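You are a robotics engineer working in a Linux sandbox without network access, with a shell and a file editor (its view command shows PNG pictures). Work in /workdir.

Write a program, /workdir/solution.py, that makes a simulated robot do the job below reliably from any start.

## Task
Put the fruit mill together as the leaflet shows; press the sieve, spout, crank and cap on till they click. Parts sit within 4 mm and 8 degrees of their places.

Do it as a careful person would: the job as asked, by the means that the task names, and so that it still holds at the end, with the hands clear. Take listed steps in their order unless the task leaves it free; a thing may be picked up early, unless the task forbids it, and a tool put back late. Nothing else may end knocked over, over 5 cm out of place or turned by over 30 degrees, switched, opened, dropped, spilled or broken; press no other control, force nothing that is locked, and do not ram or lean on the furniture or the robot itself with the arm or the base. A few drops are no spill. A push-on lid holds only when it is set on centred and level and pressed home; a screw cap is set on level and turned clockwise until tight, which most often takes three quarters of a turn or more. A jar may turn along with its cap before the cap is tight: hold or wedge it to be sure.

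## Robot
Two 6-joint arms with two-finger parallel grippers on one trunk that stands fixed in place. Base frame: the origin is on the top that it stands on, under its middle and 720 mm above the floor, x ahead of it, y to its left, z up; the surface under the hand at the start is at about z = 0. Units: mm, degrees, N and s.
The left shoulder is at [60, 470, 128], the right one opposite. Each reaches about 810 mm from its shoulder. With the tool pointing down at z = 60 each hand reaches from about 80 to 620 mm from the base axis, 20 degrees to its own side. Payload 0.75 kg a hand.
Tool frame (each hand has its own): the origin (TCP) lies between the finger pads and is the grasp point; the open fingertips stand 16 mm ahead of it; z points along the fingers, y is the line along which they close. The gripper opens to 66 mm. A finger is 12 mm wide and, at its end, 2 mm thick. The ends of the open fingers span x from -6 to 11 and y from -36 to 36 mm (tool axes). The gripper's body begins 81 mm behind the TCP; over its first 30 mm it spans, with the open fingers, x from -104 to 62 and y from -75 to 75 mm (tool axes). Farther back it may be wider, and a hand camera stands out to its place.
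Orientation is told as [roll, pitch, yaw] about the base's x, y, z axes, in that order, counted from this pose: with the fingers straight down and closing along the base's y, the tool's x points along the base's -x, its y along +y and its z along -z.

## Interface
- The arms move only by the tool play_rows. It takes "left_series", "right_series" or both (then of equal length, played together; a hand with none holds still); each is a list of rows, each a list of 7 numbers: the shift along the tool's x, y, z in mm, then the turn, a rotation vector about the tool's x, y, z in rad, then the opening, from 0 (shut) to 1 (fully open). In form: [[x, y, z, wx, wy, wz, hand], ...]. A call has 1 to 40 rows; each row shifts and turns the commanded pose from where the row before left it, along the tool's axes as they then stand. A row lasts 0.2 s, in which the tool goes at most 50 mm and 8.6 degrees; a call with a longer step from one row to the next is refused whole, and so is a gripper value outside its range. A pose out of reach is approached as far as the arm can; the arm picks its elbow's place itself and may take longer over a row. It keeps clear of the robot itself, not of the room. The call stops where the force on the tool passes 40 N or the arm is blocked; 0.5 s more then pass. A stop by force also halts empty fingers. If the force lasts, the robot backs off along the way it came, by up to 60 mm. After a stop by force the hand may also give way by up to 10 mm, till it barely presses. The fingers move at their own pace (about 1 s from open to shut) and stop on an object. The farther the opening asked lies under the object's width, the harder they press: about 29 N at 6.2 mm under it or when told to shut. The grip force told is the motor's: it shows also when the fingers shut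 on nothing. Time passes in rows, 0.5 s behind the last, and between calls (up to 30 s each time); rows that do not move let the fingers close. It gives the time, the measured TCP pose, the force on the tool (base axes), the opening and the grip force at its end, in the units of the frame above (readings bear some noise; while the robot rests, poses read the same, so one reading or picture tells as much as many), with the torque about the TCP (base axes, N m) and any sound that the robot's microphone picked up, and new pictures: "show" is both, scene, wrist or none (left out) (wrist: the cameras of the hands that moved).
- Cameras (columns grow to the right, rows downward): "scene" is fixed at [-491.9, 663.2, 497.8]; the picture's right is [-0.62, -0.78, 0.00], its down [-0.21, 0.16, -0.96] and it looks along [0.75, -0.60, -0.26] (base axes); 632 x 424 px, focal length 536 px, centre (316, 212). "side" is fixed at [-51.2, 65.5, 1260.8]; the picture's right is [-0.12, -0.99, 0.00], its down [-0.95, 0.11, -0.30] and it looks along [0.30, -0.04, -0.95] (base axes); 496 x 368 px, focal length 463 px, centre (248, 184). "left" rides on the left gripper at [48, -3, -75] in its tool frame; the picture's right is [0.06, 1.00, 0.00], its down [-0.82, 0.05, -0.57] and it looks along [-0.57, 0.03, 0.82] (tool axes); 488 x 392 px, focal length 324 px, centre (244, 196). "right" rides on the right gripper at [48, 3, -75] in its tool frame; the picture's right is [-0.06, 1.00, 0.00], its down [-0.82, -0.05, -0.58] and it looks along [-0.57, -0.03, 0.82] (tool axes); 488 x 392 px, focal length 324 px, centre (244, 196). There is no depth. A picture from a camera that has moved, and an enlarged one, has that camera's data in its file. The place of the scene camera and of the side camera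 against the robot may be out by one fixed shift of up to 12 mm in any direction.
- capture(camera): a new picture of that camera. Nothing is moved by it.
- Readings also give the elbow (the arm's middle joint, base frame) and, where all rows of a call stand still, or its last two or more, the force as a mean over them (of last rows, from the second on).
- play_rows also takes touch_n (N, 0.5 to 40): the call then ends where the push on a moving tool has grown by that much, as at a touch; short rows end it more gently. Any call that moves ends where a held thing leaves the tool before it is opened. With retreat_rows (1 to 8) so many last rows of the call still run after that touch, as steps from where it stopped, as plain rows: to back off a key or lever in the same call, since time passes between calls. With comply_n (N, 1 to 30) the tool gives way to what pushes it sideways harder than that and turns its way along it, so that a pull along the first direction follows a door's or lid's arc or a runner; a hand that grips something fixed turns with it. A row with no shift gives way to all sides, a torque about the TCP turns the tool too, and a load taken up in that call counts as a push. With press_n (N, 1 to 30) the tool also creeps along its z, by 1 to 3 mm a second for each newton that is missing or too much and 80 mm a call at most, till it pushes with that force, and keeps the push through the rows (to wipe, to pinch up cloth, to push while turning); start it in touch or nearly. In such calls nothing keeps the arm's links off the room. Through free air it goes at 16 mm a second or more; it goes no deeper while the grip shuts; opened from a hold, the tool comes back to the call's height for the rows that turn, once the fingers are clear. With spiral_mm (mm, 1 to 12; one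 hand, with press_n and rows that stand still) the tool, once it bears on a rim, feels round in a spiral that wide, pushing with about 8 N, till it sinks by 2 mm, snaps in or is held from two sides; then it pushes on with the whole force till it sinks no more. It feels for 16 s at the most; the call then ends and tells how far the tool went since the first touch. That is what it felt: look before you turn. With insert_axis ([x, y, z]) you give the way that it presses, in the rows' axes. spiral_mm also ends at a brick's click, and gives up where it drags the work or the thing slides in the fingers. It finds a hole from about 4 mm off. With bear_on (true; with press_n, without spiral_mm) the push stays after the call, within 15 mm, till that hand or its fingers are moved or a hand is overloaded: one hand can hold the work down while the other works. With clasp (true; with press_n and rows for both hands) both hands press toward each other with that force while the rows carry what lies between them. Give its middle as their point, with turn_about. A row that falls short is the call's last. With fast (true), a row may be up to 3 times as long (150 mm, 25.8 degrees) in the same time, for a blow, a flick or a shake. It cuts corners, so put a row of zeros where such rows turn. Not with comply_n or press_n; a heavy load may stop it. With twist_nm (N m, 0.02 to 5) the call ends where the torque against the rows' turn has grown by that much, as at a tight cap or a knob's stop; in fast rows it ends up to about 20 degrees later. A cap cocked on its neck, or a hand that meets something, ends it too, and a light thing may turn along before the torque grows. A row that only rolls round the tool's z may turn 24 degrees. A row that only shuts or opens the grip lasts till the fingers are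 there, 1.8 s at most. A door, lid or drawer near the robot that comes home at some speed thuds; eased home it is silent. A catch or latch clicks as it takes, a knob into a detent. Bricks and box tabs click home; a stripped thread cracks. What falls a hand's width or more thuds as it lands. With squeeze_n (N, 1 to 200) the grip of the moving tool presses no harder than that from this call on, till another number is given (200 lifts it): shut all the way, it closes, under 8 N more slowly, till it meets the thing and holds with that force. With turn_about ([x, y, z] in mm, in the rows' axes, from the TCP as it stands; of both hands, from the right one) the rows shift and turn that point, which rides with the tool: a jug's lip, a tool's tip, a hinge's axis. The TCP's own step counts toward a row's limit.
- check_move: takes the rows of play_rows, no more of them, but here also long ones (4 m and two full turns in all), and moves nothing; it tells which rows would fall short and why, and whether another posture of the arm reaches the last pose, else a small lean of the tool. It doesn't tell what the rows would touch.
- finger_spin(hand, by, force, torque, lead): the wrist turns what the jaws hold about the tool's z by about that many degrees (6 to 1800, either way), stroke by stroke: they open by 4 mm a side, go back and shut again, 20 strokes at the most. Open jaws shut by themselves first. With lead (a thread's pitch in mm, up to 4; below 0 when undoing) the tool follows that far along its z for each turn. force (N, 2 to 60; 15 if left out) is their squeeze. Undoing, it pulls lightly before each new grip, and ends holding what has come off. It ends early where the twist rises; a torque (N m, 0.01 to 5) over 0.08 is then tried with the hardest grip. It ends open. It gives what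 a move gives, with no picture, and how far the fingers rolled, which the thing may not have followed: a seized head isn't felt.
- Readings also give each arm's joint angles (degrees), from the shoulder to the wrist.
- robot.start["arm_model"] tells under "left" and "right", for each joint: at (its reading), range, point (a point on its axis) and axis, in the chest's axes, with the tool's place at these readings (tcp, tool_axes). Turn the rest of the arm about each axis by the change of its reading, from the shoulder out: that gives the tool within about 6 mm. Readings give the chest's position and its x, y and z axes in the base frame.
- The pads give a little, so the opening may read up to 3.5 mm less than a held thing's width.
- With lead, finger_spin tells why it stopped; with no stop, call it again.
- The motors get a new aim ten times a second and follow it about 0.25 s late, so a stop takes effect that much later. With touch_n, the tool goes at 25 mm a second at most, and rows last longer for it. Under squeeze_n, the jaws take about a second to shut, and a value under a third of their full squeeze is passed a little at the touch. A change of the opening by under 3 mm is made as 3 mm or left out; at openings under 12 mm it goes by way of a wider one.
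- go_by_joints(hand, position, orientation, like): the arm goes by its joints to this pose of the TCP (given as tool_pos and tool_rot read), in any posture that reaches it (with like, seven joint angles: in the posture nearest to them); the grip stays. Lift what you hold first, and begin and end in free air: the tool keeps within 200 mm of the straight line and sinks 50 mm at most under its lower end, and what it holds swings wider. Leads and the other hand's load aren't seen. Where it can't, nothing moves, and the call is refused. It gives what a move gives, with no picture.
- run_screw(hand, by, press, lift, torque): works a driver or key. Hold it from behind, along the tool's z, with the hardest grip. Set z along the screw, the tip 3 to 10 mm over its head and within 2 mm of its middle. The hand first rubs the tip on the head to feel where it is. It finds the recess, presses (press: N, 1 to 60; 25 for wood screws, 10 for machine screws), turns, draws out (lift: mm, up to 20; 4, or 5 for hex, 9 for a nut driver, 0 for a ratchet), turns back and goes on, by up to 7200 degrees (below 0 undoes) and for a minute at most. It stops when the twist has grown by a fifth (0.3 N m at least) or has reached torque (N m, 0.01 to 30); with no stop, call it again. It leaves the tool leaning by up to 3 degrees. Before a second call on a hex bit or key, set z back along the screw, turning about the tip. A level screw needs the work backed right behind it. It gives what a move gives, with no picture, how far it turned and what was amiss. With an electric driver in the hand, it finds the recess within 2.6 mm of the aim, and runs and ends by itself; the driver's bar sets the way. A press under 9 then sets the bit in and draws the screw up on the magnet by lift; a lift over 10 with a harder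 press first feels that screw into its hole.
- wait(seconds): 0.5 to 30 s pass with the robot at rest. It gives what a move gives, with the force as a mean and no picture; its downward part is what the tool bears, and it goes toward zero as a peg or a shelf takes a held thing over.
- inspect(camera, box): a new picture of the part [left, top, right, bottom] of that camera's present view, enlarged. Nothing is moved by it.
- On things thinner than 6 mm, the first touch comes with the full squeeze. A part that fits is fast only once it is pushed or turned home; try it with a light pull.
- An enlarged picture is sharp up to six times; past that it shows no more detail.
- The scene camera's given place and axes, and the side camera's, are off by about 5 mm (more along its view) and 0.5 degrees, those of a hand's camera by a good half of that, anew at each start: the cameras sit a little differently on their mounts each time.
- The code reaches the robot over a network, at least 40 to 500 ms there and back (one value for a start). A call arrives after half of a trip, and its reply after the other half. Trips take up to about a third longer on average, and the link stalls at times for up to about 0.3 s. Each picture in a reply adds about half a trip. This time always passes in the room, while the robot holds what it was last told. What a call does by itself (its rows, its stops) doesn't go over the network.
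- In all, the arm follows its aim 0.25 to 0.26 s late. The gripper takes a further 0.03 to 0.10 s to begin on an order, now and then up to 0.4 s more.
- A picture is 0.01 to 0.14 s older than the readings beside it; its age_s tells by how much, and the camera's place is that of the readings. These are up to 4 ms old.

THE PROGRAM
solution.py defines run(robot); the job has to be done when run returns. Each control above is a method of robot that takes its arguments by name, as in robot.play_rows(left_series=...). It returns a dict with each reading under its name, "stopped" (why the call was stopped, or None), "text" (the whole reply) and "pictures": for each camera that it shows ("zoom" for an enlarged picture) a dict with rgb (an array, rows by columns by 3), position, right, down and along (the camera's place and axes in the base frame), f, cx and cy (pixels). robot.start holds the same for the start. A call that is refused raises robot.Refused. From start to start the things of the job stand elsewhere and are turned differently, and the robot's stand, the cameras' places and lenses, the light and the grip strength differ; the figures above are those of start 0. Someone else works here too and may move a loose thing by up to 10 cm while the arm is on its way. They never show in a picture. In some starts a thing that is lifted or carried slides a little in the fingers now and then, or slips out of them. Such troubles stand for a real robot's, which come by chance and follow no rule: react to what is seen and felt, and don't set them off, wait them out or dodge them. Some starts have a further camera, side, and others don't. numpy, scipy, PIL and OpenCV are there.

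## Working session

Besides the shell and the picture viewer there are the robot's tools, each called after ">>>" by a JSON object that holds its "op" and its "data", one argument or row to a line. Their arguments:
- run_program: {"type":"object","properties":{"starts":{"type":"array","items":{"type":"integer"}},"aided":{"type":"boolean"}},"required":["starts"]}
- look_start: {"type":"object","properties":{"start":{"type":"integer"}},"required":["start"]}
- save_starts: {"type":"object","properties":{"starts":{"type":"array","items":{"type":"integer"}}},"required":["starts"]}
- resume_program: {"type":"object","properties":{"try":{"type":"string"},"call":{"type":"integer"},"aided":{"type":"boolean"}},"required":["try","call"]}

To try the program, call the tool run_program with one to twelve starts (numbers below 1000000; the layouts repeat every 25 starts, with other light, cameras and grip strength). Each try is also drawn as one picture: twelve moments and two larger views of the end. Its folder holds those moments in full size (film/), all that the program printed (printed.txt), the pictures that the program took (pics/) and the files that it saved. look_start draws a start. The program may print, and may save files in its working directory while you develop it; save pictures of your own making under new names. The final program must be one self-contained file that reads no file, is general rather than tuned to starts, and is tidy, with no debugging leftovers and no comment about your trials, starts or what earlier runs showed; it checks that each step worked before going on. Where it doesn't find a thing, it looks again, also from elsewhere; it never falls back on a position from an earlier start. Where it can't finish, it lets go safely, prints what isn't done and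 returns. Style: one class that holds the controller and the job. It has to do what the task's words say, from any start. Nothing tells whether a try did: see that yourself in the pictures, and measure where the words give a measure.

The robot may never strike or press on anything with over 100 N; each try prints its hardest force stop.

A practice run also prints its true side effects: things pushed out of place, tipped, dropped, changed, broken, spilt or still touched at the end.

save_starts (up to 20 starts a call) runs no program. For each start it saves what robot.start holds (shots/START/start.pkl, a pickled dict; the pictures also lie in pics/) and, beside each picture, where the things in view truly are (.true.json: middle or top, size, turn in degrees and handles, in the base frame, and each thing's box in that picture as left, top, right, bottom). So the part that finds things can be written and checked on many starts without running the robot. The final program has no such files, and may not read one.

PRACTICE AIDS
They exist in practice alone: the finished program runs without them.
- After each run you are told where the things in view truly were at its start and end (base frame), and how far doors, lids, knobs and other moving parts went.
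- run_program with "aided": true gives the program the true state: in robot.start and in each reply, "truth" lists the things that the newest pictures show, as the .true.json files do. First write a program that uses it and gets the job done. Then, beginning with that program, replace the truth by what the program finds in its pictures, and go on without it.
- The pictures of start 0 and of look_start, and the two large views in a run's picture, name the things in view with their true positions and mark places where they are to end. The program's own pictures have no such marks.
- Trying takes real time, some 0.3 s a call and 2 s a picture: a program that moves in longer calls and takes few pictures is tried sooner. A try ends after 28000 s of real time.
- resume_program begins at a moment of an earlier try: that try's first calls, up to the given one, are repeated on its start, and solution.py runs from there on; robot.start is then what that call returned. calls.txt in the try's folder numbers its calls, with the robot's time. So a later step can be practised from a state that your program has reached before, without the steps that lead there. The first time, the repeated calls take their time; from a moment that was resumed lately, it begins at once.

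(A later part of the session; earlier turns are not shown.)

```bash
cd /workdir; cat src/e_plans.py src/f_job.py
```

```text
# ---------------------------------------------------------------- how each part is held and put on
HOVER, LIFT = 55.0, 55.0


def make_grasp(point, along, across, width, depth, cost, short=0.0):
    """Depth: how far the fingertips reach past the point of contact. Short: how far from its seat the part is let go."""
    R, contact = np.c_[np.cross(across, along), across, along], vec(3.2, 0, 16 - depth)
    return Bag(T=pose(point - R @ contact, R), contact=contact, width=width, cost=cost, short=short, soft=False)


def round_grasps(sense, radius, z, width, tilts, depths, cost=0.0):
    """Grasps across a round part, or of its wall. Tilt 0 is square to its axis, 90 along the way that it goes on."""
    grasps = []
    for tilt in tilts:
        along = -EX * np.cos(np.radians(tilt)) + sense * EZ * np.sin(np.radians(tilt))
        for across in (EY, -EY):
            blind = tilt < 60 and np.cross(across, along)[2] * sense > 0
            grasps += [make_grasp(vec(0, radius, z), along, across, width, depth,
                                  cost + abs(tilt - tilts[0]) / 8 + 8 * blind + (depths[0] - depth) / 2) for depth in depths]
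    return grasps


def soft_grasps(grasps):
    """Light grasps by the fingers' leading corners; they squash the part till something is put through it."""
    return [Bag(**{**vars(g), 'soft': True, 'T': shifted(g.T, 3 * g.T[:3, 0] * np.sign(g.T[2, 0]))}) for g in grasps]


def turned_grasps(grasps, angles):
    """The grasps turned about the part's axis by each of the angles, the first being best."""
    return [Bag(**{**vars(g), 'T': pose(R=about(EZ, a)) @ g.T, 'cost': g.cost + abs(a - angles[0]) / 30})
            for g in grasps for a in angles]


def face_grasps(point, along, width, leans, depth, short):
    """Grasps that close along the part's axis."""
    return [make_grasp(vec(*point), about(EZ, lean) @ along, across, width, depth, 4 * (np.cross(across, along)[0] > 0), short)
            for lean in leans for across in (EZ, -EZ)]


def make_methods():
    """For each part: the sense along its z in which it goes on, how far from its seat it meets narrow places,
    what it goes onto, and how it is carried (grasps), pushed home (holds) and turned over (rescues)."""
    def method(sense, gates, base, grasps, **rest):
        return {**dict(sense=sense, gates=gates, base=base, grasps=grasps, holds=grasps, rescues=[], run=gates[0] + 25, aside=0,
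                       leeway=3.0, keyed=False, clicks=False, clicked=False, presses=0, last=None), **rest}

    slants, steep = (30, 40, 20, 50, 10), (90, 70, 110, 50, 130)
    return dict(
        bowl=method(-1, [4], 'mill', round_grasps(-1, 40.1, 39.5, 3.2, steep, [9]), run=20, aside=28),
        cup=method(-1, [4], 'mill', round_grasps(-1, 0, 40, 49.8, (90, 70, 50, 30), [8])
                   + round_grasps(-1, 23.6, 42, 3.2, steep, [9], 3)),
        auger=method(-1, [118.7, 69.5, 49.2], 'mill', round_grasps(-1, 0, 82, 29, slants, [8])),
        seal=method(-1, [17.1], 'mill', soft_grasps(round_grasps(-1, 0, 3, 55.6, slants, [4])),
                    holds=face_grasps((26, 0, 3), -EX, 5.9, [0], 2, 8), run=105, leeway=11),
        sieve=method(-1, [10.8], 'mill', round_grasps(-1, 0, 25, 39.8, slants, [8, 5]), clicks=True, run=100),
        spout=method(-1, [12.4], 'sieve', round_grasps(-1, 0, 12, 31.2, slants, [6, 4]), clicks=True),
        collar=method(1, [38.5], 'auger', round_grasps(1, 0, 5, 23.4, slants, [5, 2.5, 1.5]), leeway=4),
        crank=method(1, [26.3], 'auger', face_grasps((23, 0, 4), EY, 6, (0, -15, 15, -30, 30), 5, 1.5), clicks=True, keyed=True,
                     holds=turned_grasps(round_grasps(1, 0, 6, 22, slants, [5, 2.5]), (180, 160, 200, 140, 220))),
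        cap=method(1, [12.2], 'auger', round_grasps(1, 0, 8, 21.2, slants, [5, 2.5, 1.5]), clicks=True),
        hopper=method(-1, [20.4], 'mill', round_grasps(-1, 45.4, 67, 3.6, steep, [7.5])),
        pusher=method(-1, [63], 'hopper', round_grasps(-1, 0, 88, 24.6, (90, 70, 50, 30), [6])))


def make_fixtures(arms, rack):
    """Room taken up by the robot's mast and bases, and by the other kit that stands left of the rack."""
    solids = [block((-250, 50), (-70, 35), (0, 900))]
    for arm in arms.values():
        solids.append(lathe([(0, 0), (112, 0), (112, 25), (85, 45), (85, 190), (0, 190)], pose(arm.shoulder * (1, 1, 0))))
    edge = 200 if rack.T is None else apply(rack.T, rack.corners)[:, 1].max() + 35
    solids += [block((170, 760), (edge, 900), (0, 125)), block((190, 760), (edge + 190, 900), (0, 215)),
               hull([(x, y, z) for x, z in ((520, 0), (660, 270), (760, 0)) for y in (edge + 20, 900)])]
    return [([solid], np.eye(4)) for solid in solids]


def shifted(T, shift):
    T = np.array(T)
    T[..., :3, 3] += shift
    return T


def backed(T, distance):
    return shifted(T, -distance * T[..., :3, 2])


def rolled(T, degrees):
    """The pose turned about its own z by each of the angles."""
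    turns = np.tile(np.eye(4), (len(degrees), 1, 1))
    turns[:, :3, :3] = turned(2, np.radians(degrees))
    return T @ turns


def joint_path(arm, a, b, pace=1.0):
    """Evenly spaced postures after a, up to b, close enough together for one row each."""
    T = chain(arm.shoulder, a + (b - a) * np.linspace(0, 1, 9)[:, None])[0]
    shift = np.linalg.norm(np.diff(T[:, :3, 3], axis=0), axis=1).max()
    turn = np.degrees(np.linalg.norm(rotvec(np.swapaxes(T[:-1, :3, :3], 1, 2) @ T[1:, :3, :3]), axis=1)).max()
    count = int(max(8 * shift / 30, 8 * turn / 6, np.degrees(abs(b - a).max()) / 6) / pace) + 1
    return a + (b - a) * (np.arange(count)[:, None] + 1) / count


def riding(arm, gap=None):
    """Balls that fill the hand and its load."""
    balls = hand_balls(arm.gap if gap is None else gap)
    return balls if arm.load is None else np.vstack([balls, moved(arm.grip, arm.load.balls)])


def clearance(arm, q, balls, bodies, most=40.0):
    """The least free distance round the arm in each of the postures."""
    return gaps(arm_balls(arm.shoulder, q + arm.error[:6], balls), bodies, most).min(-1)


def find_route(arm, goal, bodies, random):
    """Postures that lead to the goal with room to spare, or None."""
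    balls = riding(arm)
    ends = np.array([arm.q, goal])
    room = clearance(arm, ends, balls, bodies)
    tips = tool_pose(arm, ends)

    def trial(stops):
        stops = [arm.q] + stops + [goal]
        path = np.vstack([joint_path(arm, a, b) for a, b in zip(stops, stops[1:])])
        gone = np.linalg.norm(tool_pose(arm, path)[:, None, :3, 3] - tips[:, :3, 3], axis=2)
        free = clearance(arm, path, balls, bodies)
        need = np.minimum((room - 3 + 0.2 * np.maximum(gone - 30, 0)).min(1), 30)
        return (free - need).min() if (free > np.minimum(need, 12) - 3).all() else -np.inf, path

    def raised(T, height):
        q = readings_for(arm, shifted(T, EZ * max(height - T[2, 3], 30)))
        return q.clip(*RANGES[arm.side])

    def tucked(q):
        return np.r_[q[0], np.radians([-18, 92]), 0.3 * q[3], np.radians(92), q[5]]

    best = trial([])
    high = [[raised(T, height) for T in tips] for height in (0, 220, 300)]
    ways = [stops for a, b in high for stops in ([a], [b], [a, b])]
    ways += [[a, tucked(arm.q), tucked(goal), b] for a, b in high]
    for k in range(60):
        if best[0] >= -k / 4:
            break
        if k >= len(ways):
            a, b = high[k % 3]
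            via = tucked(arm.q + (goal - arm.q) * random.uniform(-0.2, 1.2, 6)) + random.normal(0, 0.25, 6)
            ways.append([a, via.clip(*RANGES[arm.side]), b])
        best = max(best, trial(ways[k]), key=lambda t: t[0])
    return best[1] if np.isfinite(best[0]) else None


def strain(arm, q):
    """A cost for postures near the joints' limits or with the wrist nearly straight."""
    return (np.maximum(8 - ease(arm, q), 0) + np.maximum(30 - np.degrees(q[..., 4]), 0) / 2
            + np.maximum(50 - np.degrees(q[..., 2]), 0) / 3) / 2


def judge(arm, stations):
    """The cost of each case, for stations given as (stack of tool poses, balls, bodies, least free distance)."""
    postures = [readings_for(arm, T) for T, _, _, _ in stations]
    cost = np.max([np.where(ease(arm, q) > 1, strain(arm, q), np.inf) for q in postures], 0)
    cramped = np.zeros(len(cost))
    for q, (_, balls, bodies, least) in zip(postures, stations):
        alive = np.flatnonzero(np.isfinite(cost))
        if len(alive):
            wanted = 3 + abs(least)
            spare = clearance(arm, q[alive], balls, bodies, least + wanted) - least
            cost[alive[spare < 0]] = np.inf
            cramped[alive] += (1 - spare / wanted) ** 2
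    return cost + 4 * cramped


def turns_of(part, T):
    """The poses that a part's symmetry makes the same as T; the first has its x up, if it can."""
    if not part.round and part.name != 'auger':
        return T[None]
    x = np.cross(np.cross(T[:3, 2], EZ if abs(T[2, 2]) < 0.95 else EX), T[:3, 2])
    level = pose(T[:3, 3], np.c_[unit(x), np.cross(T[:3, 2], unit(x)), T[:3, 2]])
    return rolled(level, np.arange(0, 360, 10))


def slant(T):
    """How far the fingers are from pointing down, in degrees."""
    return np.degrees(np.arccos(np.clip(-T[..., 2, 2], -1, 1)))


def opened(grasp, room):
    return min(grasp.width + 2 * room, WIDEST)


def best_pick(arm, part, T, grasp, bodies, lift=LIFT):
    """The cost and the tool's pose of the best way to take the part, resting at T, with this grasp."""
    G = turns_of(part, T) @ grasp.T
    wide, shut = hand_balls(opened(grasp, 9)), hand_balls(grasp.width)
    every = bodies + [(part.shell, T)]
    cost = judge(arm, [(G, shut, bodies, 0), (G, wide, every, 0.5), (backed(G, 20), wide, every, 1),
                       (backed(G, HOVER), wide, every, 5)] + [(shifted(G, lift * EZ), shut, bodies, 5)] * (lift > 0))
    cost += slant(G) / 20 + abs(G[:, 2, 1]) * 6
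    return cost.min(), G[cost.argmin()]


def best_put(arm, part, grasp, berth, bodies, loose, carried=True):
    """The cost and the tool's pose of the best way to bring the part into the berth."""
    swings = np.arange(-90, 91, 15) if part.keyed and grasp.short else np.zeros(1)
    seats = rolled(berth.T, swings) if part.keyed else turns_of(part, berth.T)
    S = shifted(seats @ grasp.T, -grasp.short * berth.way)
    wide, shut = hand_balls(opened(grasp, 3.5)), hand_balls(grasp.width)
    load = np.vstack([shut, moved(inverse(grasp.T), part.balls)])
    way_in = [(S, load, loose, -3.5), (shifted(S, -berth.way * part.gates[0]), shut, bodies, 0.5),
              (shifted(S, berth.entry + grasp.short * berth.way), load, bodies, 3)]
    cost = judge(arm, [(S, shut, bodies, -0.5), (S, wide, bodies, 0), (backed(S, HOVER), wide, bodies, 5)] + way_in * carried)
    cost += slant(S) / 20 + abs(S[:, 2, 1]) * 6 + abs(swings) / 15
    if part.clicks and not grasp.short:
        cost += np.maximum(drag(arm, S, berth.way) - 8, 0) / 3
    camera = S @ arm.mount
    cost += 8 * (1 - dots(camera[:, :3, 2], unit(berth.landmark - camera[:, :3, 3])))
    return cost.min(), S[cost.argmin()]


def vantages(arm, point, distance, bodies):
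    """Postures from which the hand's camera sees a point from that far, beside the fingers and from different sides."""
    T = np.array([pose(R=heading(yaw, tilt)) for yaw in range(0, 360, 15) for tilt in (0, 15, 30, -15)])
    T[:, :3, 3] = point - T[:, :3, :3] @ (arm.mount[:3, 3] + distance * vec(-0.34, 0, 0.94))
    cost = judge(arm, [(T, hand_balls(WIDEST), bodies, 20)]) + slant(T) / 15
    return [readings_for(arm, T[k]) for k in peaks(-cost, T[:, :3, 0], 1.0, 4)]


class Trouble(Exception):
    """A step that did not go as it should."""


# Lookouts: bearing and distance from the shoulder, height, the fingers' tilt and the camera's turn.
HOME = (0, 240, 330, 0, 0)
LOOKOUTS = dict(
    right=[HOME, (0, 360, 330, 0, 0), (5, 330, 320, 0, 120), (50, 380, 320, 0, 130), (65, 390, 330, 0, 0),
           (35, 360, 330, 0, 0), (40, 380, 320, 0, -130), (72, 330, 320, 0, 110), (72, 240, 330, 0, 0),
           (66, 170, 270, -8, 45), (45, 170, 270, -18, 0), (55, 240, 330, 0, 0), (25, 240, 330, 0, 0), (0, 170, 270, -18, 0)],
    left=[HOME, (-45, 400, 330, 5, 0), (-65, 470, 330, 10, 0), (-72, 400, 330, 20, 0)])


class Assembler:
    """Puts the fruit mill together."""

    def __init__(self, robot):
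        self.robot = robot
        self.arms = {side: make_arm(side, robot.start) for side in SIDES}
        self.mill, self.rack = make_mill(), make_rack()
        self.parts = make_parts()
        self.things = {t.name: t for t in [self.mill, make_leaflet(), self.rack, make_holder()] + self.parts}
        for part, method in zip(self.parts, make_methods().values()):
            end = part.corners[:, 2].max() if method['sense'] > 0 else part.corners[:, 2].min()
            vars(part).update(method, balls=balls_of(part), lead=end * EZ)
        self.fixtures = make_fixtures(self.arms, self.rack)
        self.sightings, self.tones, self.sounds = [], {}, []
        self.random = np.random.default_rng(0)

    def bodies(self, *left_out):
        """The known things as obstacles."""
        return [(t.shell, t.T) for t in self.things.values() if t.T is not None and t.name not in left_out] + self.fixtures

    def screens(self, *left_out):
        """The known things as what may hide another."""
        return [(t.shell, t.T) for t in self.things.values() if t.T is not None and t.name not in left_out]

    # ------------------------------------------------------------ moving
    def note(self, reply):
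        for arm in self.arms.values():
            arm.q = joints_for(arm.shoulder, read_pose(reply, arm.side))
            arm.gap, arm.force = reply[arm.side + '_finger_gap'], np.array(reply[arm.side + '_ft_force'], float)
        self.reply = reply
        self.sounds += re.findall('snap|pop', ' '.join(re.findall('heard:.*', reply['text'])))
        return reply

    def play(self, arm, commands, **options):
        """Sends joint commands as rows; tells whether they all ran."""
        poses = chain(arm.shoulder, np.array(commands))[0]
        for first in range(0, len(poses), 40):
            rows = []
            for T in poses[first:first + 40]:
                step = inverse(arm.aim) @ T
                count = int(max(norm(step[:3, 3]) / 45, norm(rotvec(step[:3, :3])) / 0.14)) + 1
                for target in [between(arm.aim, T, (k + 1) / count) for k in range(count)]:
                    step = inverse(arm.aim) @ target
                    rows.append([float(x) for x in np.r_[step[:3, 3], rotvec(step[:3, :3]), arm.opening]])
                    arm.aim = target
            for k in range(0, len(rows), 40):
                reply = self.note(self.robot.play_rows(**{arm.side + '_series': rows[k:k + 40]}, show='none', **options))
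                if reply['stopped'] or 'out of reach' in reply['text']:
                    arm.aim = read_pose(reply, arm.side)
                    return False
        return True

    def command(self, arm, commands, firm=True):
        """Firm: a stop on the way is a trouble."""
        arm.sure = self.play(arm, commands)
        if firm and not arm.sure:
            raise Trouble(f'the {arm.side} arm was stopped: {self.reply["stopped"]}')

    def follow(self, arm, path, shake=False, firm=True):
        """Leads the readings along the postures, commanding each joint ahead by its friction."""
        path = np.array(path)
        steps = np.diff(np.vstack([arm.q, path]), axis=0)
        ways = np.clip(steps / np.radians(0.02), -1, 1)
        for k in np.flatnonzero(~steps.any(1)):
            ways[k] = ways[k - 1]
        commands = list(path + arm.lag + ways * SLACK)
        self.command(arm, commands + [commands[-1] + shake * SHAKE, commands[-1]], firm)

    def press(self, arm, T, way, forces):
        """Pushes toward a pose with each of the forces in turn, till something is heard; then lets up.

        Each joint is wound up by its share. The dip before each step makes the motors take up so small a change."""
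        for force in forces:
            goal = readings_for(arm, shifted(T, way * ((tool_pose(arm)[:3, 3] - T[:3, 3]) @ way)))
            wind = jacobian(arm.shoulder, goal, self.focus(arm))[:3].T @ way / STIFFNESS
            slack = np.clip((readings_for(arm, shifted(T, way)) - readings_for(arm, T)) / np.radians(0.05), -1, 1) * SLACK
            self.command(arm, [goal + arm.lag + slack + f * wind for f in (force - 6, force, force)], False)
            if self.sounds or not arm.sure:
                break
        if arm.sure:
            self.command(arm, [arm.q + arm.lag + force * wind / 2, arm.q + arm.lag], False)

    def focus(self, arm):
        """The point of the tool or its load that matters most."""
        T = chain(arm.shoulder, arm.q)[0]
        return apply(T, FINGERTIP) if arm.load is None else apply(T @ arm.grip, arm.load.lead)

    def offset(self, arm, goal):
        return jacobian(arm.shoulder, arm.q, self.focus(arm))[:3] @ (goal - arm.q)

    def arrive(self, arm, path, gain=1.0):
        """Follows a path through free air and learns from its end how far the joints sag."""
        self.follow(arm, path, True)
        arm.lag = (arm.lag + gain * (path[-1] - arm.q)).clip(-0.04, 0.04)

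    def travel(self, arm, goal):
        """Goes to a posture round whatever is in the way."""
        for other in self.arms.values():
            if other is not arm and abs(other.q - self.lookout(other, HOME)).max() > 0.2:
                self.travel_alone(other, self.lookout(other, HOME))
        self.travel_alone(arm, goal)

    def travel_alone(self, arm, goal):
        path = find_route(arm, goal, self.bodies(), self.random)
        if path is None:
            raise Trouble(f'no free way for the {arm.side} arm')
        before = path[-2] if len(path) > 1 else arm.q
        self.arrive(arm, list(path[:-1]) + [before + share * (goal - before) for share in (0.6, 0.9, 1)])

    def straight(self, arm, T, pace):
        """Postures on the straight way to a pose."""
        start = tool_pose(arm)
        count = int(max(norm(T[:3, 3] - start[:3, 3]) / pace, norm(rotvec(T[:3, :3] @ start[:3, :3].T)) / 0.05)) + 1
        path = readings_for(arm, np.array([between(start, T, (k + 1) / count) for k in range(count)]))
        if ease(arm, path).min() < -1:
            raise Trouble(f'a pose is beyond the {arm.side} arm')
        return list(path)

    def line(self, arm, T, pace=6.0):
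        self.follow(arm, self.straight(arm, T, pace))

    def approach(self, arm, T, way, tolerance, tries=5):
        """Comes up to a pose, always from the same side so that friction acts alike, till it is met."""
        goal, start = readings_for(arm, T), shifted(T, -7 * way)
        lead = goal - readings_for(arm, start)
        lead[1:3] = np.copysign(np.maximum(abs(lead[1:3]), 0.008), lead[1:3])
        for k in range(tries):
            path = self.straight(arm, start, 4)[:-1] + [goal - share * lead for share in (1, 1, 1, 0.7, 0.4, 0.15, 0)]
            self.arrive(arm, path, 0.5 if k else 0.9)
            if norm(self.offset(arm, goal)) < tolerance:
                break

    def set_grip(self, arm, gap, **options):
        arm.opening = float(np.clip(gap / WIDEST, 0, 1))
        self.play(arm, [joints_for(arm.shoulder, arm.aim)] * 6, **options)

    # ------------------------------------------------------------ looking
    def lookout(self, arm, place):
        bearing, distance, height, tilt, turn = place
        p = arm.shoulder * (1, 1, 0) + about(EZ, bearing) @ vec(distance, 0, height)
        return joints_for(arm.shoulder, pose(p, heading(bearing + turn, tilt)))

    def look(self, arm):
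        view = make_view(self.robot.capture(camera=arm.side)['pictures'][arm.side])
        view.side, view.gap, view.tone = arm.side, arm.gap, self.tones.get(arm.side)
        arm.q = view.q = joints_for(arm.shoulder, view.T @ inverse(arm.mount))
        place_view(arm, view)
        return view

    def look_round(self, arm, places):
        views = []
        for place in places:
            self.travel(arm, self.lookout(arm, place))
            views.append(self.look(arm))
        return views

    def sight_mill(self, view, reach):
        """Refines the arm's errors by one more view of the mill; gives the mill's pose as this view has it."""
        arm = self.arms[view.side]
        place_view(arm, view)
        found = match([view], self.mill, self.mill.T, stiffness(30, 5), self.screens('mill'), reach,
                      (-6, -3, 0, 3, 6), (0.96, 1, 1.04))
        if found.score > 0.22 and found.points > 200:
            self.sightings.append(sighting(arm, view, found))
            self.mill.T = calibrate(self.arms, self.sightings, self.mill.T)
            return True
        return False

    def find_mill(self, views):
        arm, turns = self.arms[views[0].side], [about(EZ, yaw) for yaw in range(0, 360, 10)]
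        fits = [(match([view], self.mill, T, stiffness(40, 8), (), 36, (-8, -4, 0, 4, 8), (0.95, 1, 1.05)), view)
                for T in candidates(views, self.mill, turns, floor_grid((130, 560), (-560, 100), 12), 8, (), False)
                for view in best_views(views, self.mill, T, 2)]
        found, view = max(fits, key=lambda fit: fit[0].score * min(fit[0].points, 400))
        if found.score > 0.22:
            self.sightings.append(sighting(arm, view, found))
            level = pose(found.T[:3, 3] * (1, 1, 0), swing(found.T[:3, 2], EZ) @ found.T[:3, :3])
            self.mill.T = calibrate(self.arms, self.sightings, level)

    def calibrate_arm(self, arm, views):
        find_fingers(arm, views[:5])
        for view in views:
            place_view(arm, view)
        self.tones[arm.side] = table_tone(views, floor_grid((50, 500), (-600, 400), 15))
        for view in views:
            view.tone = self.tones[arm.side]
        if self.mill.T is None:
            self.find_mill(views)
        if self.mill.T is None:
            raise Trouble('the mill was not found')
        for reach in (40, 12):
            for view in best_views(views, self.mill, self.mill.T, 8):
                self.sightings = [s for s in self.sightings if s.q is not view.q or len(self.sightings) == 1]
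                self.sight_mill(view, reach)
        for view in views:
            place_view(arm, view)

    def search(self, views, thing, ways, places, count):
        """The best fit of a thing that rests in one of the ways (lists of turns) at one of the places, or None."""
        others, best = self.screens(thing.name), None
        for turns in ways:
            for T in candidates(views, thing, turns, places, count, others):
                near = best_views(views, thing, T, 3, others)
                found = match(near, thing, T, stiffness((15, 15, 4), (2, 2, 10)), others, 14, (0,) if thing.round else (-5, 0, 5))
                found.colour = colour_score(near, thing, found.T[:3, :3], found.T[None, :3, 3])[0]
                if found.score > 0.15 and (best is None or found.score * found.colour > best.score * best.colour):
                    best = found
                if best and best.score > 0.45 and best.colour > 0.35:
                    return best
        return best if best and best.colour > 0.2 else None

    def find(self, views, thing, places):
        yaws = [about(EZ, yaw) for yaw in range(0, 360, 8)]
        found = self.search(views, thing, [yaws] if thing.place is None else resting_turns(thing), places, 3)
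        thing.T = found and found.T
        return found

    def survey(self):
        """Learns the arms' errors and where everything stands."""
        right, left = self.arms['right'], self.arms['left']
        for arm in (left, right):
            self.arrive(arm, joint_path(arm, arm.q, self.lookout(arm, HOME)))
        views = self.look_round(right, LOOKOUTS['right'])
        self.calibrate_arm(right, views)
        table = floor_grid((-40, 720), (-640, 260), 8)
        for name in ('leaflet', 'rack', 'holder', 'bowl', 'cup', 'hopper', 'pusher'):
            self.find(views, self.things[name], table[table[:, 1] < (260 if name == 'rack' else 0)])
        if self.rack.T is None:
            raise Trouble('the rack was not found')
        for part in self.parts:
            if part.cradle is not None:
                part.T = self.rack.T @ part.cradle
        self.fixtures = make_fixtures(self.arms, self.rack)
        self.calibrate_arm(left, self.look_round(left, LOOKOUTS['left']))
```

```bash
cd /workdir; cat src/g_job.py
```

```text
    def look_at(self, point, distance, count):
        """Views of a point from different sides, by whichever arm gets there more easily."""
        arms = [arm for arm in self.arms.values() if arm.load is None]
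        options = [(vantages(arm, point, distance, self.bodies())[:count], arm) for arm in arms]
        postures, arm = max(options, key=lambda option: len(option[0]))
        views = []
        for q in postures:
            if arm.gap < WIDEST - 3:
                self.set_grip(arm, WIDEST)
            self.travel(arm, q)
            views.append(self.look(arm))
        return views

    def find_again(self, part):
        """Looks for a part that has gone: first round where it last was, then everywhere."""
        table, views = floor_grid((-40, 760), (-720, 300), 6), []
        if part.last is not None:
            views = self.look_at(part.last * (1, 1, 0), 330, 3)
            if self.locate(views, part, table[np.linalg.norm(table - part.last * (1, 1, 0), axis=1) < 170]):
                return
        for arm in self.arms.values():
            self.set_grip(arm, WIDEST)
            views += self.look_round(arm, LOOKOUTS[arm.side])
            if self.locate(views, part, table):
                return
        raise Trouble(f'the {part.name} is nowhere to be seen')

    def locate(self, views, part, places):
        """Finds a part in its cradle, wherever the rack now stands, or else lying at one of the places."""
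        if part.cradle is not None and views:
            yaws = [about(EZ, yaw) @ self.rack.T[:3, :3] for yaw in range(-32, 33, 8)]
            round_rack = floor_grid((-120, 121), (-120, 121), 8) + self.rack.T[:3, 3] * (1, 1, 0)
            rack = self.search(views, self.rack, [yaws], round_rack, 2)
            if rack and rack.score > 0.25 and rack.points > 300:
                self.move_rack(rack.T)
            T = self.rack.T @ part.cradle
            near = best_views(views, part, T, 2, self.screens())
            if near and match(near, part, T, stiffness(3, 2), self.screens(), 6).score > 0.3:
                part.T = T
                return True
        return bool(views and self.find(views, part, places))

    # ------------------------------------------------------------ planning
    def berth(self, part):
        """A part's place on the mill, the way in which it goes on and the offset at which that way begins."""
        T = self.mill.T @ part.place
        way = part.sense * T[:3, 2]
        return Bag(T=T, way=way, final=True, entry=part.aside * self.mill.T[:3, 0] - part.run * way,
                   landmark=apply(self.mill.T, vec(10, 0, 70)))

    def obstacles(self, part, left_out=()):
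        """What the hand must keep clear of, and what the part itself must keep clear of on its seat."""
        return (self.bodies(part.name, *left_out),
                self.bodies(part.name, 'mill', *left_out, *(p.name for p in self.parts if p.done)))

    def plan(self, part, grasps, left_out=(), lift=LIFT):
        """The best arm, grasp and tool poses to take the part and bring it to its place, or None."""
        berth, (bodies, loose) = self.berth(part), self.obstacles(part, left_out)
        best = Bag(cost=np.inf)
        for grasp in sorted(grasps, key=lambda g: g.cost):
            for arm in self.arms.values():
                cost = grasp.cost + (arm.side == 'left')
                if cost < best.cost:
                    taking, G = best_pick(arm, part, part.T, grasp, bodies, lift)
                    if cost + taking < best.cost:
                        putting, S = best_put(arm, part, grasp, berth, bodies, loose, lift > 0)
                        if cost + taking + putting < best.cost:
                            best = Bag(cost=cost + taking + putting, part=part, arm=arm, grasp=grasp,
                                       pick=inverse(part.T) @ G, put=S, berth=berth)
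        return best if np.isfinite(best.cost) else None

    def stations(self, part):
        """Poses in which the part could be set down, the roomiest and handiest first."""
        if part.cradle is not None and not self.racked(part):
            yield self.rack.T @ part.cradle
        spots = floor_grid((130, 580), (-560, 140), 25)
        on_rack = (abs(apply(inverse(self.rack.T), spots)[:, :2]) < vec(105, 152) - part.radius).all(1)
        spots[on_rack, 2] = BOARD
        lane = block((-150, 290), (-95, 95), (0, 200))
        bodies = self.bodies(part.name) + [([lane], self.mill.T)]
        room = np.min([gaps(np.c_[spots + z * EZ, 0 * spots[:, 0]] + (0, 0, 0, 1), bodies, 90, False) for z in (25, 60)], 0)
        low = gaps(np.c_[spots + 4 * EZ, 0 * spots[:, 0]], self.bodies(part.name, *['rack'] * 1), 90, False)
        edge = np.where(on_rack, 90, gaps(np.c_[spots + 4 * EZ, 0 * spots[:, 0]], [(self.rack.shell, self.rack.T)], 90, False))
        room = np.minimum(np.where(on_rack & (room > 17), room + 12, room), np.minimum(low, edge)) - part.radius
        worth = np.where(room > 8, np.minimum(room, 40) - np.linalg.norm(spots - vec(300, -250, 0), axis=1) / 20, -np.inf)
        for spot in spots[peaks(worth, spots, 45, 30)]:
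            for turns in resting_turns(part):
                for R in turns[::2]:
                    yield pose(spot - EZ * (part.corners @ R[2]).min() - vec(1, 1, 0) * (R @ part.middle), R)

    def stopover(self, part, holder=None):
        """A plan to set the part down where it is out of the way and can be taken well, or None."""
        berth, (bodies, loose) = self.berth(part), self.obstacles(part)
        every = [(arm, grasp) for arm in self.arms.values() for grasp in part.grasps + part.rescues]

        def best_few(pairs, rate):
            rated = sorted(((rate(*pair)[0] + pair[1].cost, k) for k, pair in enumerate(pairs)))
            return [pairs[k] for cost, k in rated if np.isfinite(cost)][:8]

        second = best_few([pair for pair in every if any(pair[1] is g for g in part.grasps)],
                          lambda arm, grasp: best_put(arm, part, grasp, berth, bodies, loose))
        first = [(holder, holder.grasp)] if holder else best_few(every, lambda a, g: best_pick(a, part, part.T, g, bodies))
        best = Bag(cost=np.inf)
        for k, T in enumerate(self.stations(part) if first and second else ()):
            if best.cost < 8 + k / 30:
                break
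            setting, S, arm, grasp = min((best_pick(a, part, T, g, bodies) + (a, g) for a, g in first),
                                         key=lambda option: option[0] + option[3].cost)
            if setting < best.cost:
                cost = setting + min(best_pick(a, part, T, g, bodies)[0] + g.cost / 2 for a, g in second)
                if cost < best.cost:
                    pick = None if holder else inverse(part.T) @ best_pick(arm, part, part.T, grasp, bodies)[1]
                    best = Bag(cost=cost, part=part, arm=arm, grasp=grasp, pick=pick, put=S,
                               berth=Bag(T=T, way=-EZ, final=False, entry=LIFT * EZ))
        return best if np.isfinite(best.cost) else None

    def next_move(self, part):
        """The plan for the part; failing that, one that clears its way or lays it down better."""
        plan = self.plan(part, part.grasps)
        loose = [p for p in self.parts if p is not part and p.T is not None and not p.done and not self.racked(p)]
        if plan is None and self.plan(part, part.grasps, [p.name for p in loose]):
            for other in loose:
                if not plan and not self.plan(part, part.grasps, [p.name for p in loose if p is not other]):
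                    plan = self.stopover(other)
        plan = plan or self.stopover(part)
        if plan is None:
            raise Trouble(f'there is no way to take the {part.name}')
        return plan

    # ------------------------------------------------------------ taking a part
    def racked(self, part):
        if part.cradle is None or part.T is None:
            return False
        step = nudge_between(self.rack.T @ part.cradle, part.T, part.T[:3, 3])
        return norm(step[:3]) < 8 and angle(part.T[:3, 2], self.rack.T[:3, 0]) < 6

    def move_rack(self, T):
        for part in self.parts:
            if self.racked(part):
                part.T = T @ inverse(self.rack.T) @ part.T
        self.rack.T = T

    def lose(self, part, T, why):
        part.T, part.last = None, apply(T, part.middle)
        raise Trouble(f'the {part.name} {why}')

    def observe(self, view, part, reach):
        """Corrects the place of a resting part by one view."""
        prior = stiffness((8, 8, 1.5), (1, 1, 1 if abs(part.T[2, 2]) > 0.95 else 6))
        if part.T[2, 3] > 90:
            prior = stiffness((2, 2, 6), (3, 3, 10), part.T[:3, :3])
        if self.racked(part):
            found = match([view], self.rack, self.rack.T, stiffness((8, 8, 2), (0.5, 0.5, 2)), self.screens('rack'), reach,
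                          pivot=part.T[:3, 3])
            if found.score > 0.15:
                self.move_rack(found.T)
                prior, reach = stiffness((1, 1, 3), (1.5, 1.5, 5), part.T[:3, :3]), min(reach, 8)
        found = match([view], part, part.T, prior, self.screens(part.name), reach)
        if found.score < 0.15 or tinted(view, part, found.T, self.screens(part.name)) < 0.15:
            self.lose(part, part.T, 'is not where it was seen')
        part.T = found.T

    def take(self, plan):
        arm, part, grasp = plan.arm, plan.part, plan.grasp
        self.set_grip(arm, opened(grasp, 9))
        self.travel(arm, readings_for(arm, backed(part.T @ plan.pick, HOVER)))
        arm.refuge = tool_pose(arm)
        for reach, distance, tolerance in ((25, 24, 1.5), (8, 0, 0.8)):
            self.observe(self.look(arm), part, reach)
            G = part.T @ plan.pick
            self.approach(arm, backed(G, distance), G[:3, 2], tolerance, 8)
        start = tool_pose(arm)
        self.set_grip(arm, 0, squeeze_n=4 if grasp.soft else 200)
        arm.load, arm.grip, arm.grasp, arm.plan = part, inverse(plan.pick), grasp, plan
        arm.grip[[0, 2], 3] = (inverse(start) @ part.T)[[0, 2], 3]
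        part.T = None
        self.check_load(arm, self.look(arm), 12)

    def check_load(self, arm, view, reach=0):
        """Makes sure that the part is in the fingers, and measures how it lies there."""
        tool, part, grasp = tool_pose(arm, view.q), arm.load, arm.grasp
        held = arm.gap > 0.3 * grasp.width - 1.5
        if held and grasp.soft and arm.gap < grasp.width - 5:
            return
        found = match([view], part, tool @ arm.grip, stiffness((3, 0.6, 3), (2, 8, 2), tool[:3, :3]), self.screens(), reach,
                      pivot=apply(tool, grasp.contact))
        if not held or found.score < 0.12 or tinted(view, part, found.T, self.screens()) < 0.1:
            arm.load = None
            self.lose(part, tool @ arm.grip, 'is not in the fingers')
        arm.grip = inverse(tool) @ found.T

    def fetch(self, part):
        plan = self.next_move(part)
        self.take(plan)
        plan.arm.refuge = None
        self.line(plan.arm, shifted(tool_pose(plan.arm), LIFT * EZ))
        self.check_load(plan.arm, self.look(plan.arm), 12)

    # ------------------------------------------------------------ putting a part on
    def sight_seat(self, arm, part, view, reach):
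        """The shift from where the part's seat is thought to be to where this view has it."""
        held = [] if arm.load is None else [(part.shell, tool_pose(arm, view.q) @ arm.grip)]
        mouth = apply(self.mill.T @ part.place, part.lead - part.sense * part.gates[0] * EZ)
        found = match([view], self.mill, self.mill.T, stiffness(2.5, 0.4), self.screens('mill') + held, reach, pivot=mouth)
        shift = found.pivot - mouth if found.score > 0.15 else np.zeros(3)
        base = self.things[part.base]
        if base is not self.mill and held:
            T = shifted(base.T, shift)
            found = match([view], base, T, stiffness(0.7, 0.7), self.screens(base.name) + held, pivot=mouth + shift)
            if found.score > 0.15:
                step = apply(found.T @ inverse(self.mill.T @ base.place), mouth) - mouth - shift
                shift = shift + step - found.T[:3, 2] * (step @ found.T[:3, 2])
        return shift

    def tool_for(self, plan, shift=0):
        """The tool's pose, near to the planned one, that lays the held part on its seat."""
        seat, R = plan.put @ inverse(plan.grasp.T), (plan.put @ plan.arm.grip)[:3, :3]
        R = seat[:3, :3] if plan.part.keyed else swing(R[:, 2], seat[:3, 2]) @ R
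        return pose(plan.berth.T[:3, 3] + shift, R) @ inverse(plan.arm.grip)

    def aim(self, plan, reach):
        """Looks at the held part and its seat; gives the tool's pose for the seated part."""
        view = self.look(plan.arm)
        self.check_load(plan.arm, view, reach)
        return self.tool_for(plan, self.sight_seat(plan.arm, plan.part, view, reach))

    def to_go(self, plan, S):
        return (S[:3, 3] - tool_pose(plan.arm)[:3, 3]) @ plan.berth.way

    def engage(self, plan, S, gate):
        """Tries the held part on, a little differently each time, till it passes a narrow place so far from its seat."""
        arm, way = plan.arm, plan.berth.way
        across, depth = unit(np.cross(way, EX + 0.3 * EZ)), min(6.5, gate)
        for k in range(24):
            aside = about(way, 137.5 * k) @ across * 0.5 * np.sqrt(k)
            self.approach(arm, shifted(S, aside - (gate + 3.5) * way), way, 0.8, 4)
            self.follow(arm, self.straight(arm, shifted(S, aside - (gate - depth) * way), 2), firm=False)
            S = self.aim(plan, 6)
            if self.to_go(plan, S) < gate - depth + 3:
                step = tool_pose(arm)[:3, 3] - S[:3, 3]
                return shifted(S, step - way * (step @ way))
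        raise Trouble(f'the {plan.part.name} does not go on')

    def insert(self, plan, S):
        """Brings the held part through the narrow places that are still ahead and slides it home."""
        arm, way, part = plan.arm, plan.berth.way, plan.part
        for gate in part.gates:
            if self.to_go(plan, S) > gate - 3:
                S = self.engage(plan, S, gate)
        self.sounds.clear()
        end = shifted(S, way * (-2.5 if part.clicks and not part.clicked else 0 if part.clicks else 1 - plan.grasp.short))
        path = self.straight(arm, end, 2)
        self.follow(arm, path[-5::-3][::-1] + path[-4:], firm=False)
        if part.clicks and not part.clicked:
            self.click(plan, S)

    def click(self, plan, S):
        """Presses till the part clicks. The auger passes a push from behind on to the sieve, so that is kept small."""
        part = plan.part
        most = 12.5 if plan.grasp.short else (16 if part.sense > 0 else 24) + 4 * min(part.presses, 2)
        part.presses += not plan.grasp.short
        if plan.arm.sure and not self.sounds:
            self.press(plan.arm, S, plan.berth.way, np.arange(0, most, 0.8 if part.sense > 0 else 2))
        part.clicked = 'snap' in self.sounds
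        for name in ('sieve', 'crank')[:self.sounds.count('pop')]:
            self.things[name].clicked = self.things[name].done = False

    def let_go(self, arm):
        """Opens the fingers, draws back and looks at how the part has come to rest."""
        part, T, final = arm.load, tool_pose(arm), arm.plan.berth.final
        part.T, arm.load, arm.refuge = T @ arm.grip, None, backed(T, HOVER)
        self.set_grip(arm, opened(arm.grasp, 3.5), squeeze_n=200)
        self.withdraw(arm)
        self.set_grip(arm, WIDEST)
        view = self.look(arm)
        shift = self.sight_seat(arm, part, view, 8) if final else 0
        if final and part.keyed:
            hanging = rolled(pose(part.T[:3, 3], arm.plan.berth.T[:3, :3]), (0, -12, 12, -25, 25, -45, 45, -70, 70))
            part.T = max((match([view], part, H, stiffness(2, (2, 2, 6), H[:3, :3]), self.screens(part.name)) for H in hanging),
                         key=lambda found: found.score * found.points ** 0.5).T
        self.observe(view, part, 10)
        part.T = shifted(part.T, -shift)

    def withdraw(self, arm):
        refuge, arm.refuge = arm.refuge, None
        if refuge is not None:
            self.line(arm, refuge)

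    def put(self, plan):
        """Carries the held part to its berth and leaves it there."""
        arm, berth, gates = plan.arm, plan.berth, plan.part.gates
        self.travel(arm, readings_for(arm, shifted(self.tool_for(plan), berth.entry)))
        if berth.final:
            S = self.aim(plan, 12)
            arm.refuge = tool_pose(arm)
            self.approach(arm, shifted(S, -berth.way * (gates[0] + 9)), berth.way, 1.5)
            self.insert(plan, self.aim(plan, 4))
        else:
            self.check_load(arm, self.look(arm), 12)
            self.approach(arm, shifted(self.tool_for(plan), 8 * EZ), -EZ, 1.0)
            self.follow(arm, self.straight(arm, shifted(self.tool_for(plan), -2 * EZ), 2), firm=False)
        self.let_go(arm)

    def push_home(self, part):
        """Takes hold of a part that is already on its way in, and brings it home."""
        plan = self.plan(part, part.holds, lift=0)
        if plan is None:
            raise Trouble(f'there is no way to push the {part.name} home')
        self.take(plan)
        self.insert(plan, self.aim(plan, 0))
        self.let_go(plan.arm)

    # ------------------------------------------------------------ the job
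    def misfit(self, part):
        """How far a part is short of its place, how far beside it and by what angle it is turned from it."""
        berth = self.berth(part)
        step = apply(berth.T, part.middle * EZ) - apply(part.T, part.middle * EZ)
        short = step @ berth.way
        turn = max(angle(part.T[:3, k], berth.T[:3, k]) for k in ((0, 2) if part.keyed else (2,)))
        return short, norm(step - short * berth.way), turn

    def threaded(self, part):
        short, beside, _ = self.misfit(part)
        return part.place[2, 3] > 90 and -6 < short < part.run and beside < 9 and angle(part.T[:3, 2], self.berth(part).T[:3, 2]) < 20

    def sits(self, part):
        short, beside, turn = self.misfit(part)
        if part.clicks:
            return part.clicked and self.threaded(part) and turn < 8
        return -4 < short < part.leeway and beside < 3.5 and turn < 7

    def recover(self):
        """After a mishap: lets go of what is not held properly and brings the hands into the clear."""
        for arm in self.arms.values():
            if arm.load is not None:
                try:
                    self.check_load(arm, self.look(arm), 20)
                except Trouble as trouble:
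                    print(trouble)
            if arm.load is None and arm.gap < 20 and arm.grasp is not None or arm.load is None and arm.opening == 0:
                self.set_grip(arm, opened(arm.grasp, 6), squeeze_n=200)
            self.withdraw(arm)

    def fit(self, part):
        """Brings one part to its place from whatever state things are in; tells whether that came off."""
        troubled = False
        for _ in range(24):
            try:
                if troubled:
                    troubled = False
                    self.recover()
                holder = next((arm for arm in self.arms.values() if arm.load is not None), None)
                if holder is not None:
                    self.put(holder.plan)
                elif part.T is None:
                    self.find_again(part)
                elif self.sits(part):
                    part.T, part.done = self.berth(part).T, True
                    break
                elif self.threaded(part):
                    self.push_home(part)
                else:
                    self.fetch(part)
            except Trouble as trouble:
                print(trouble)
                troubled = True
        return part.done
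```

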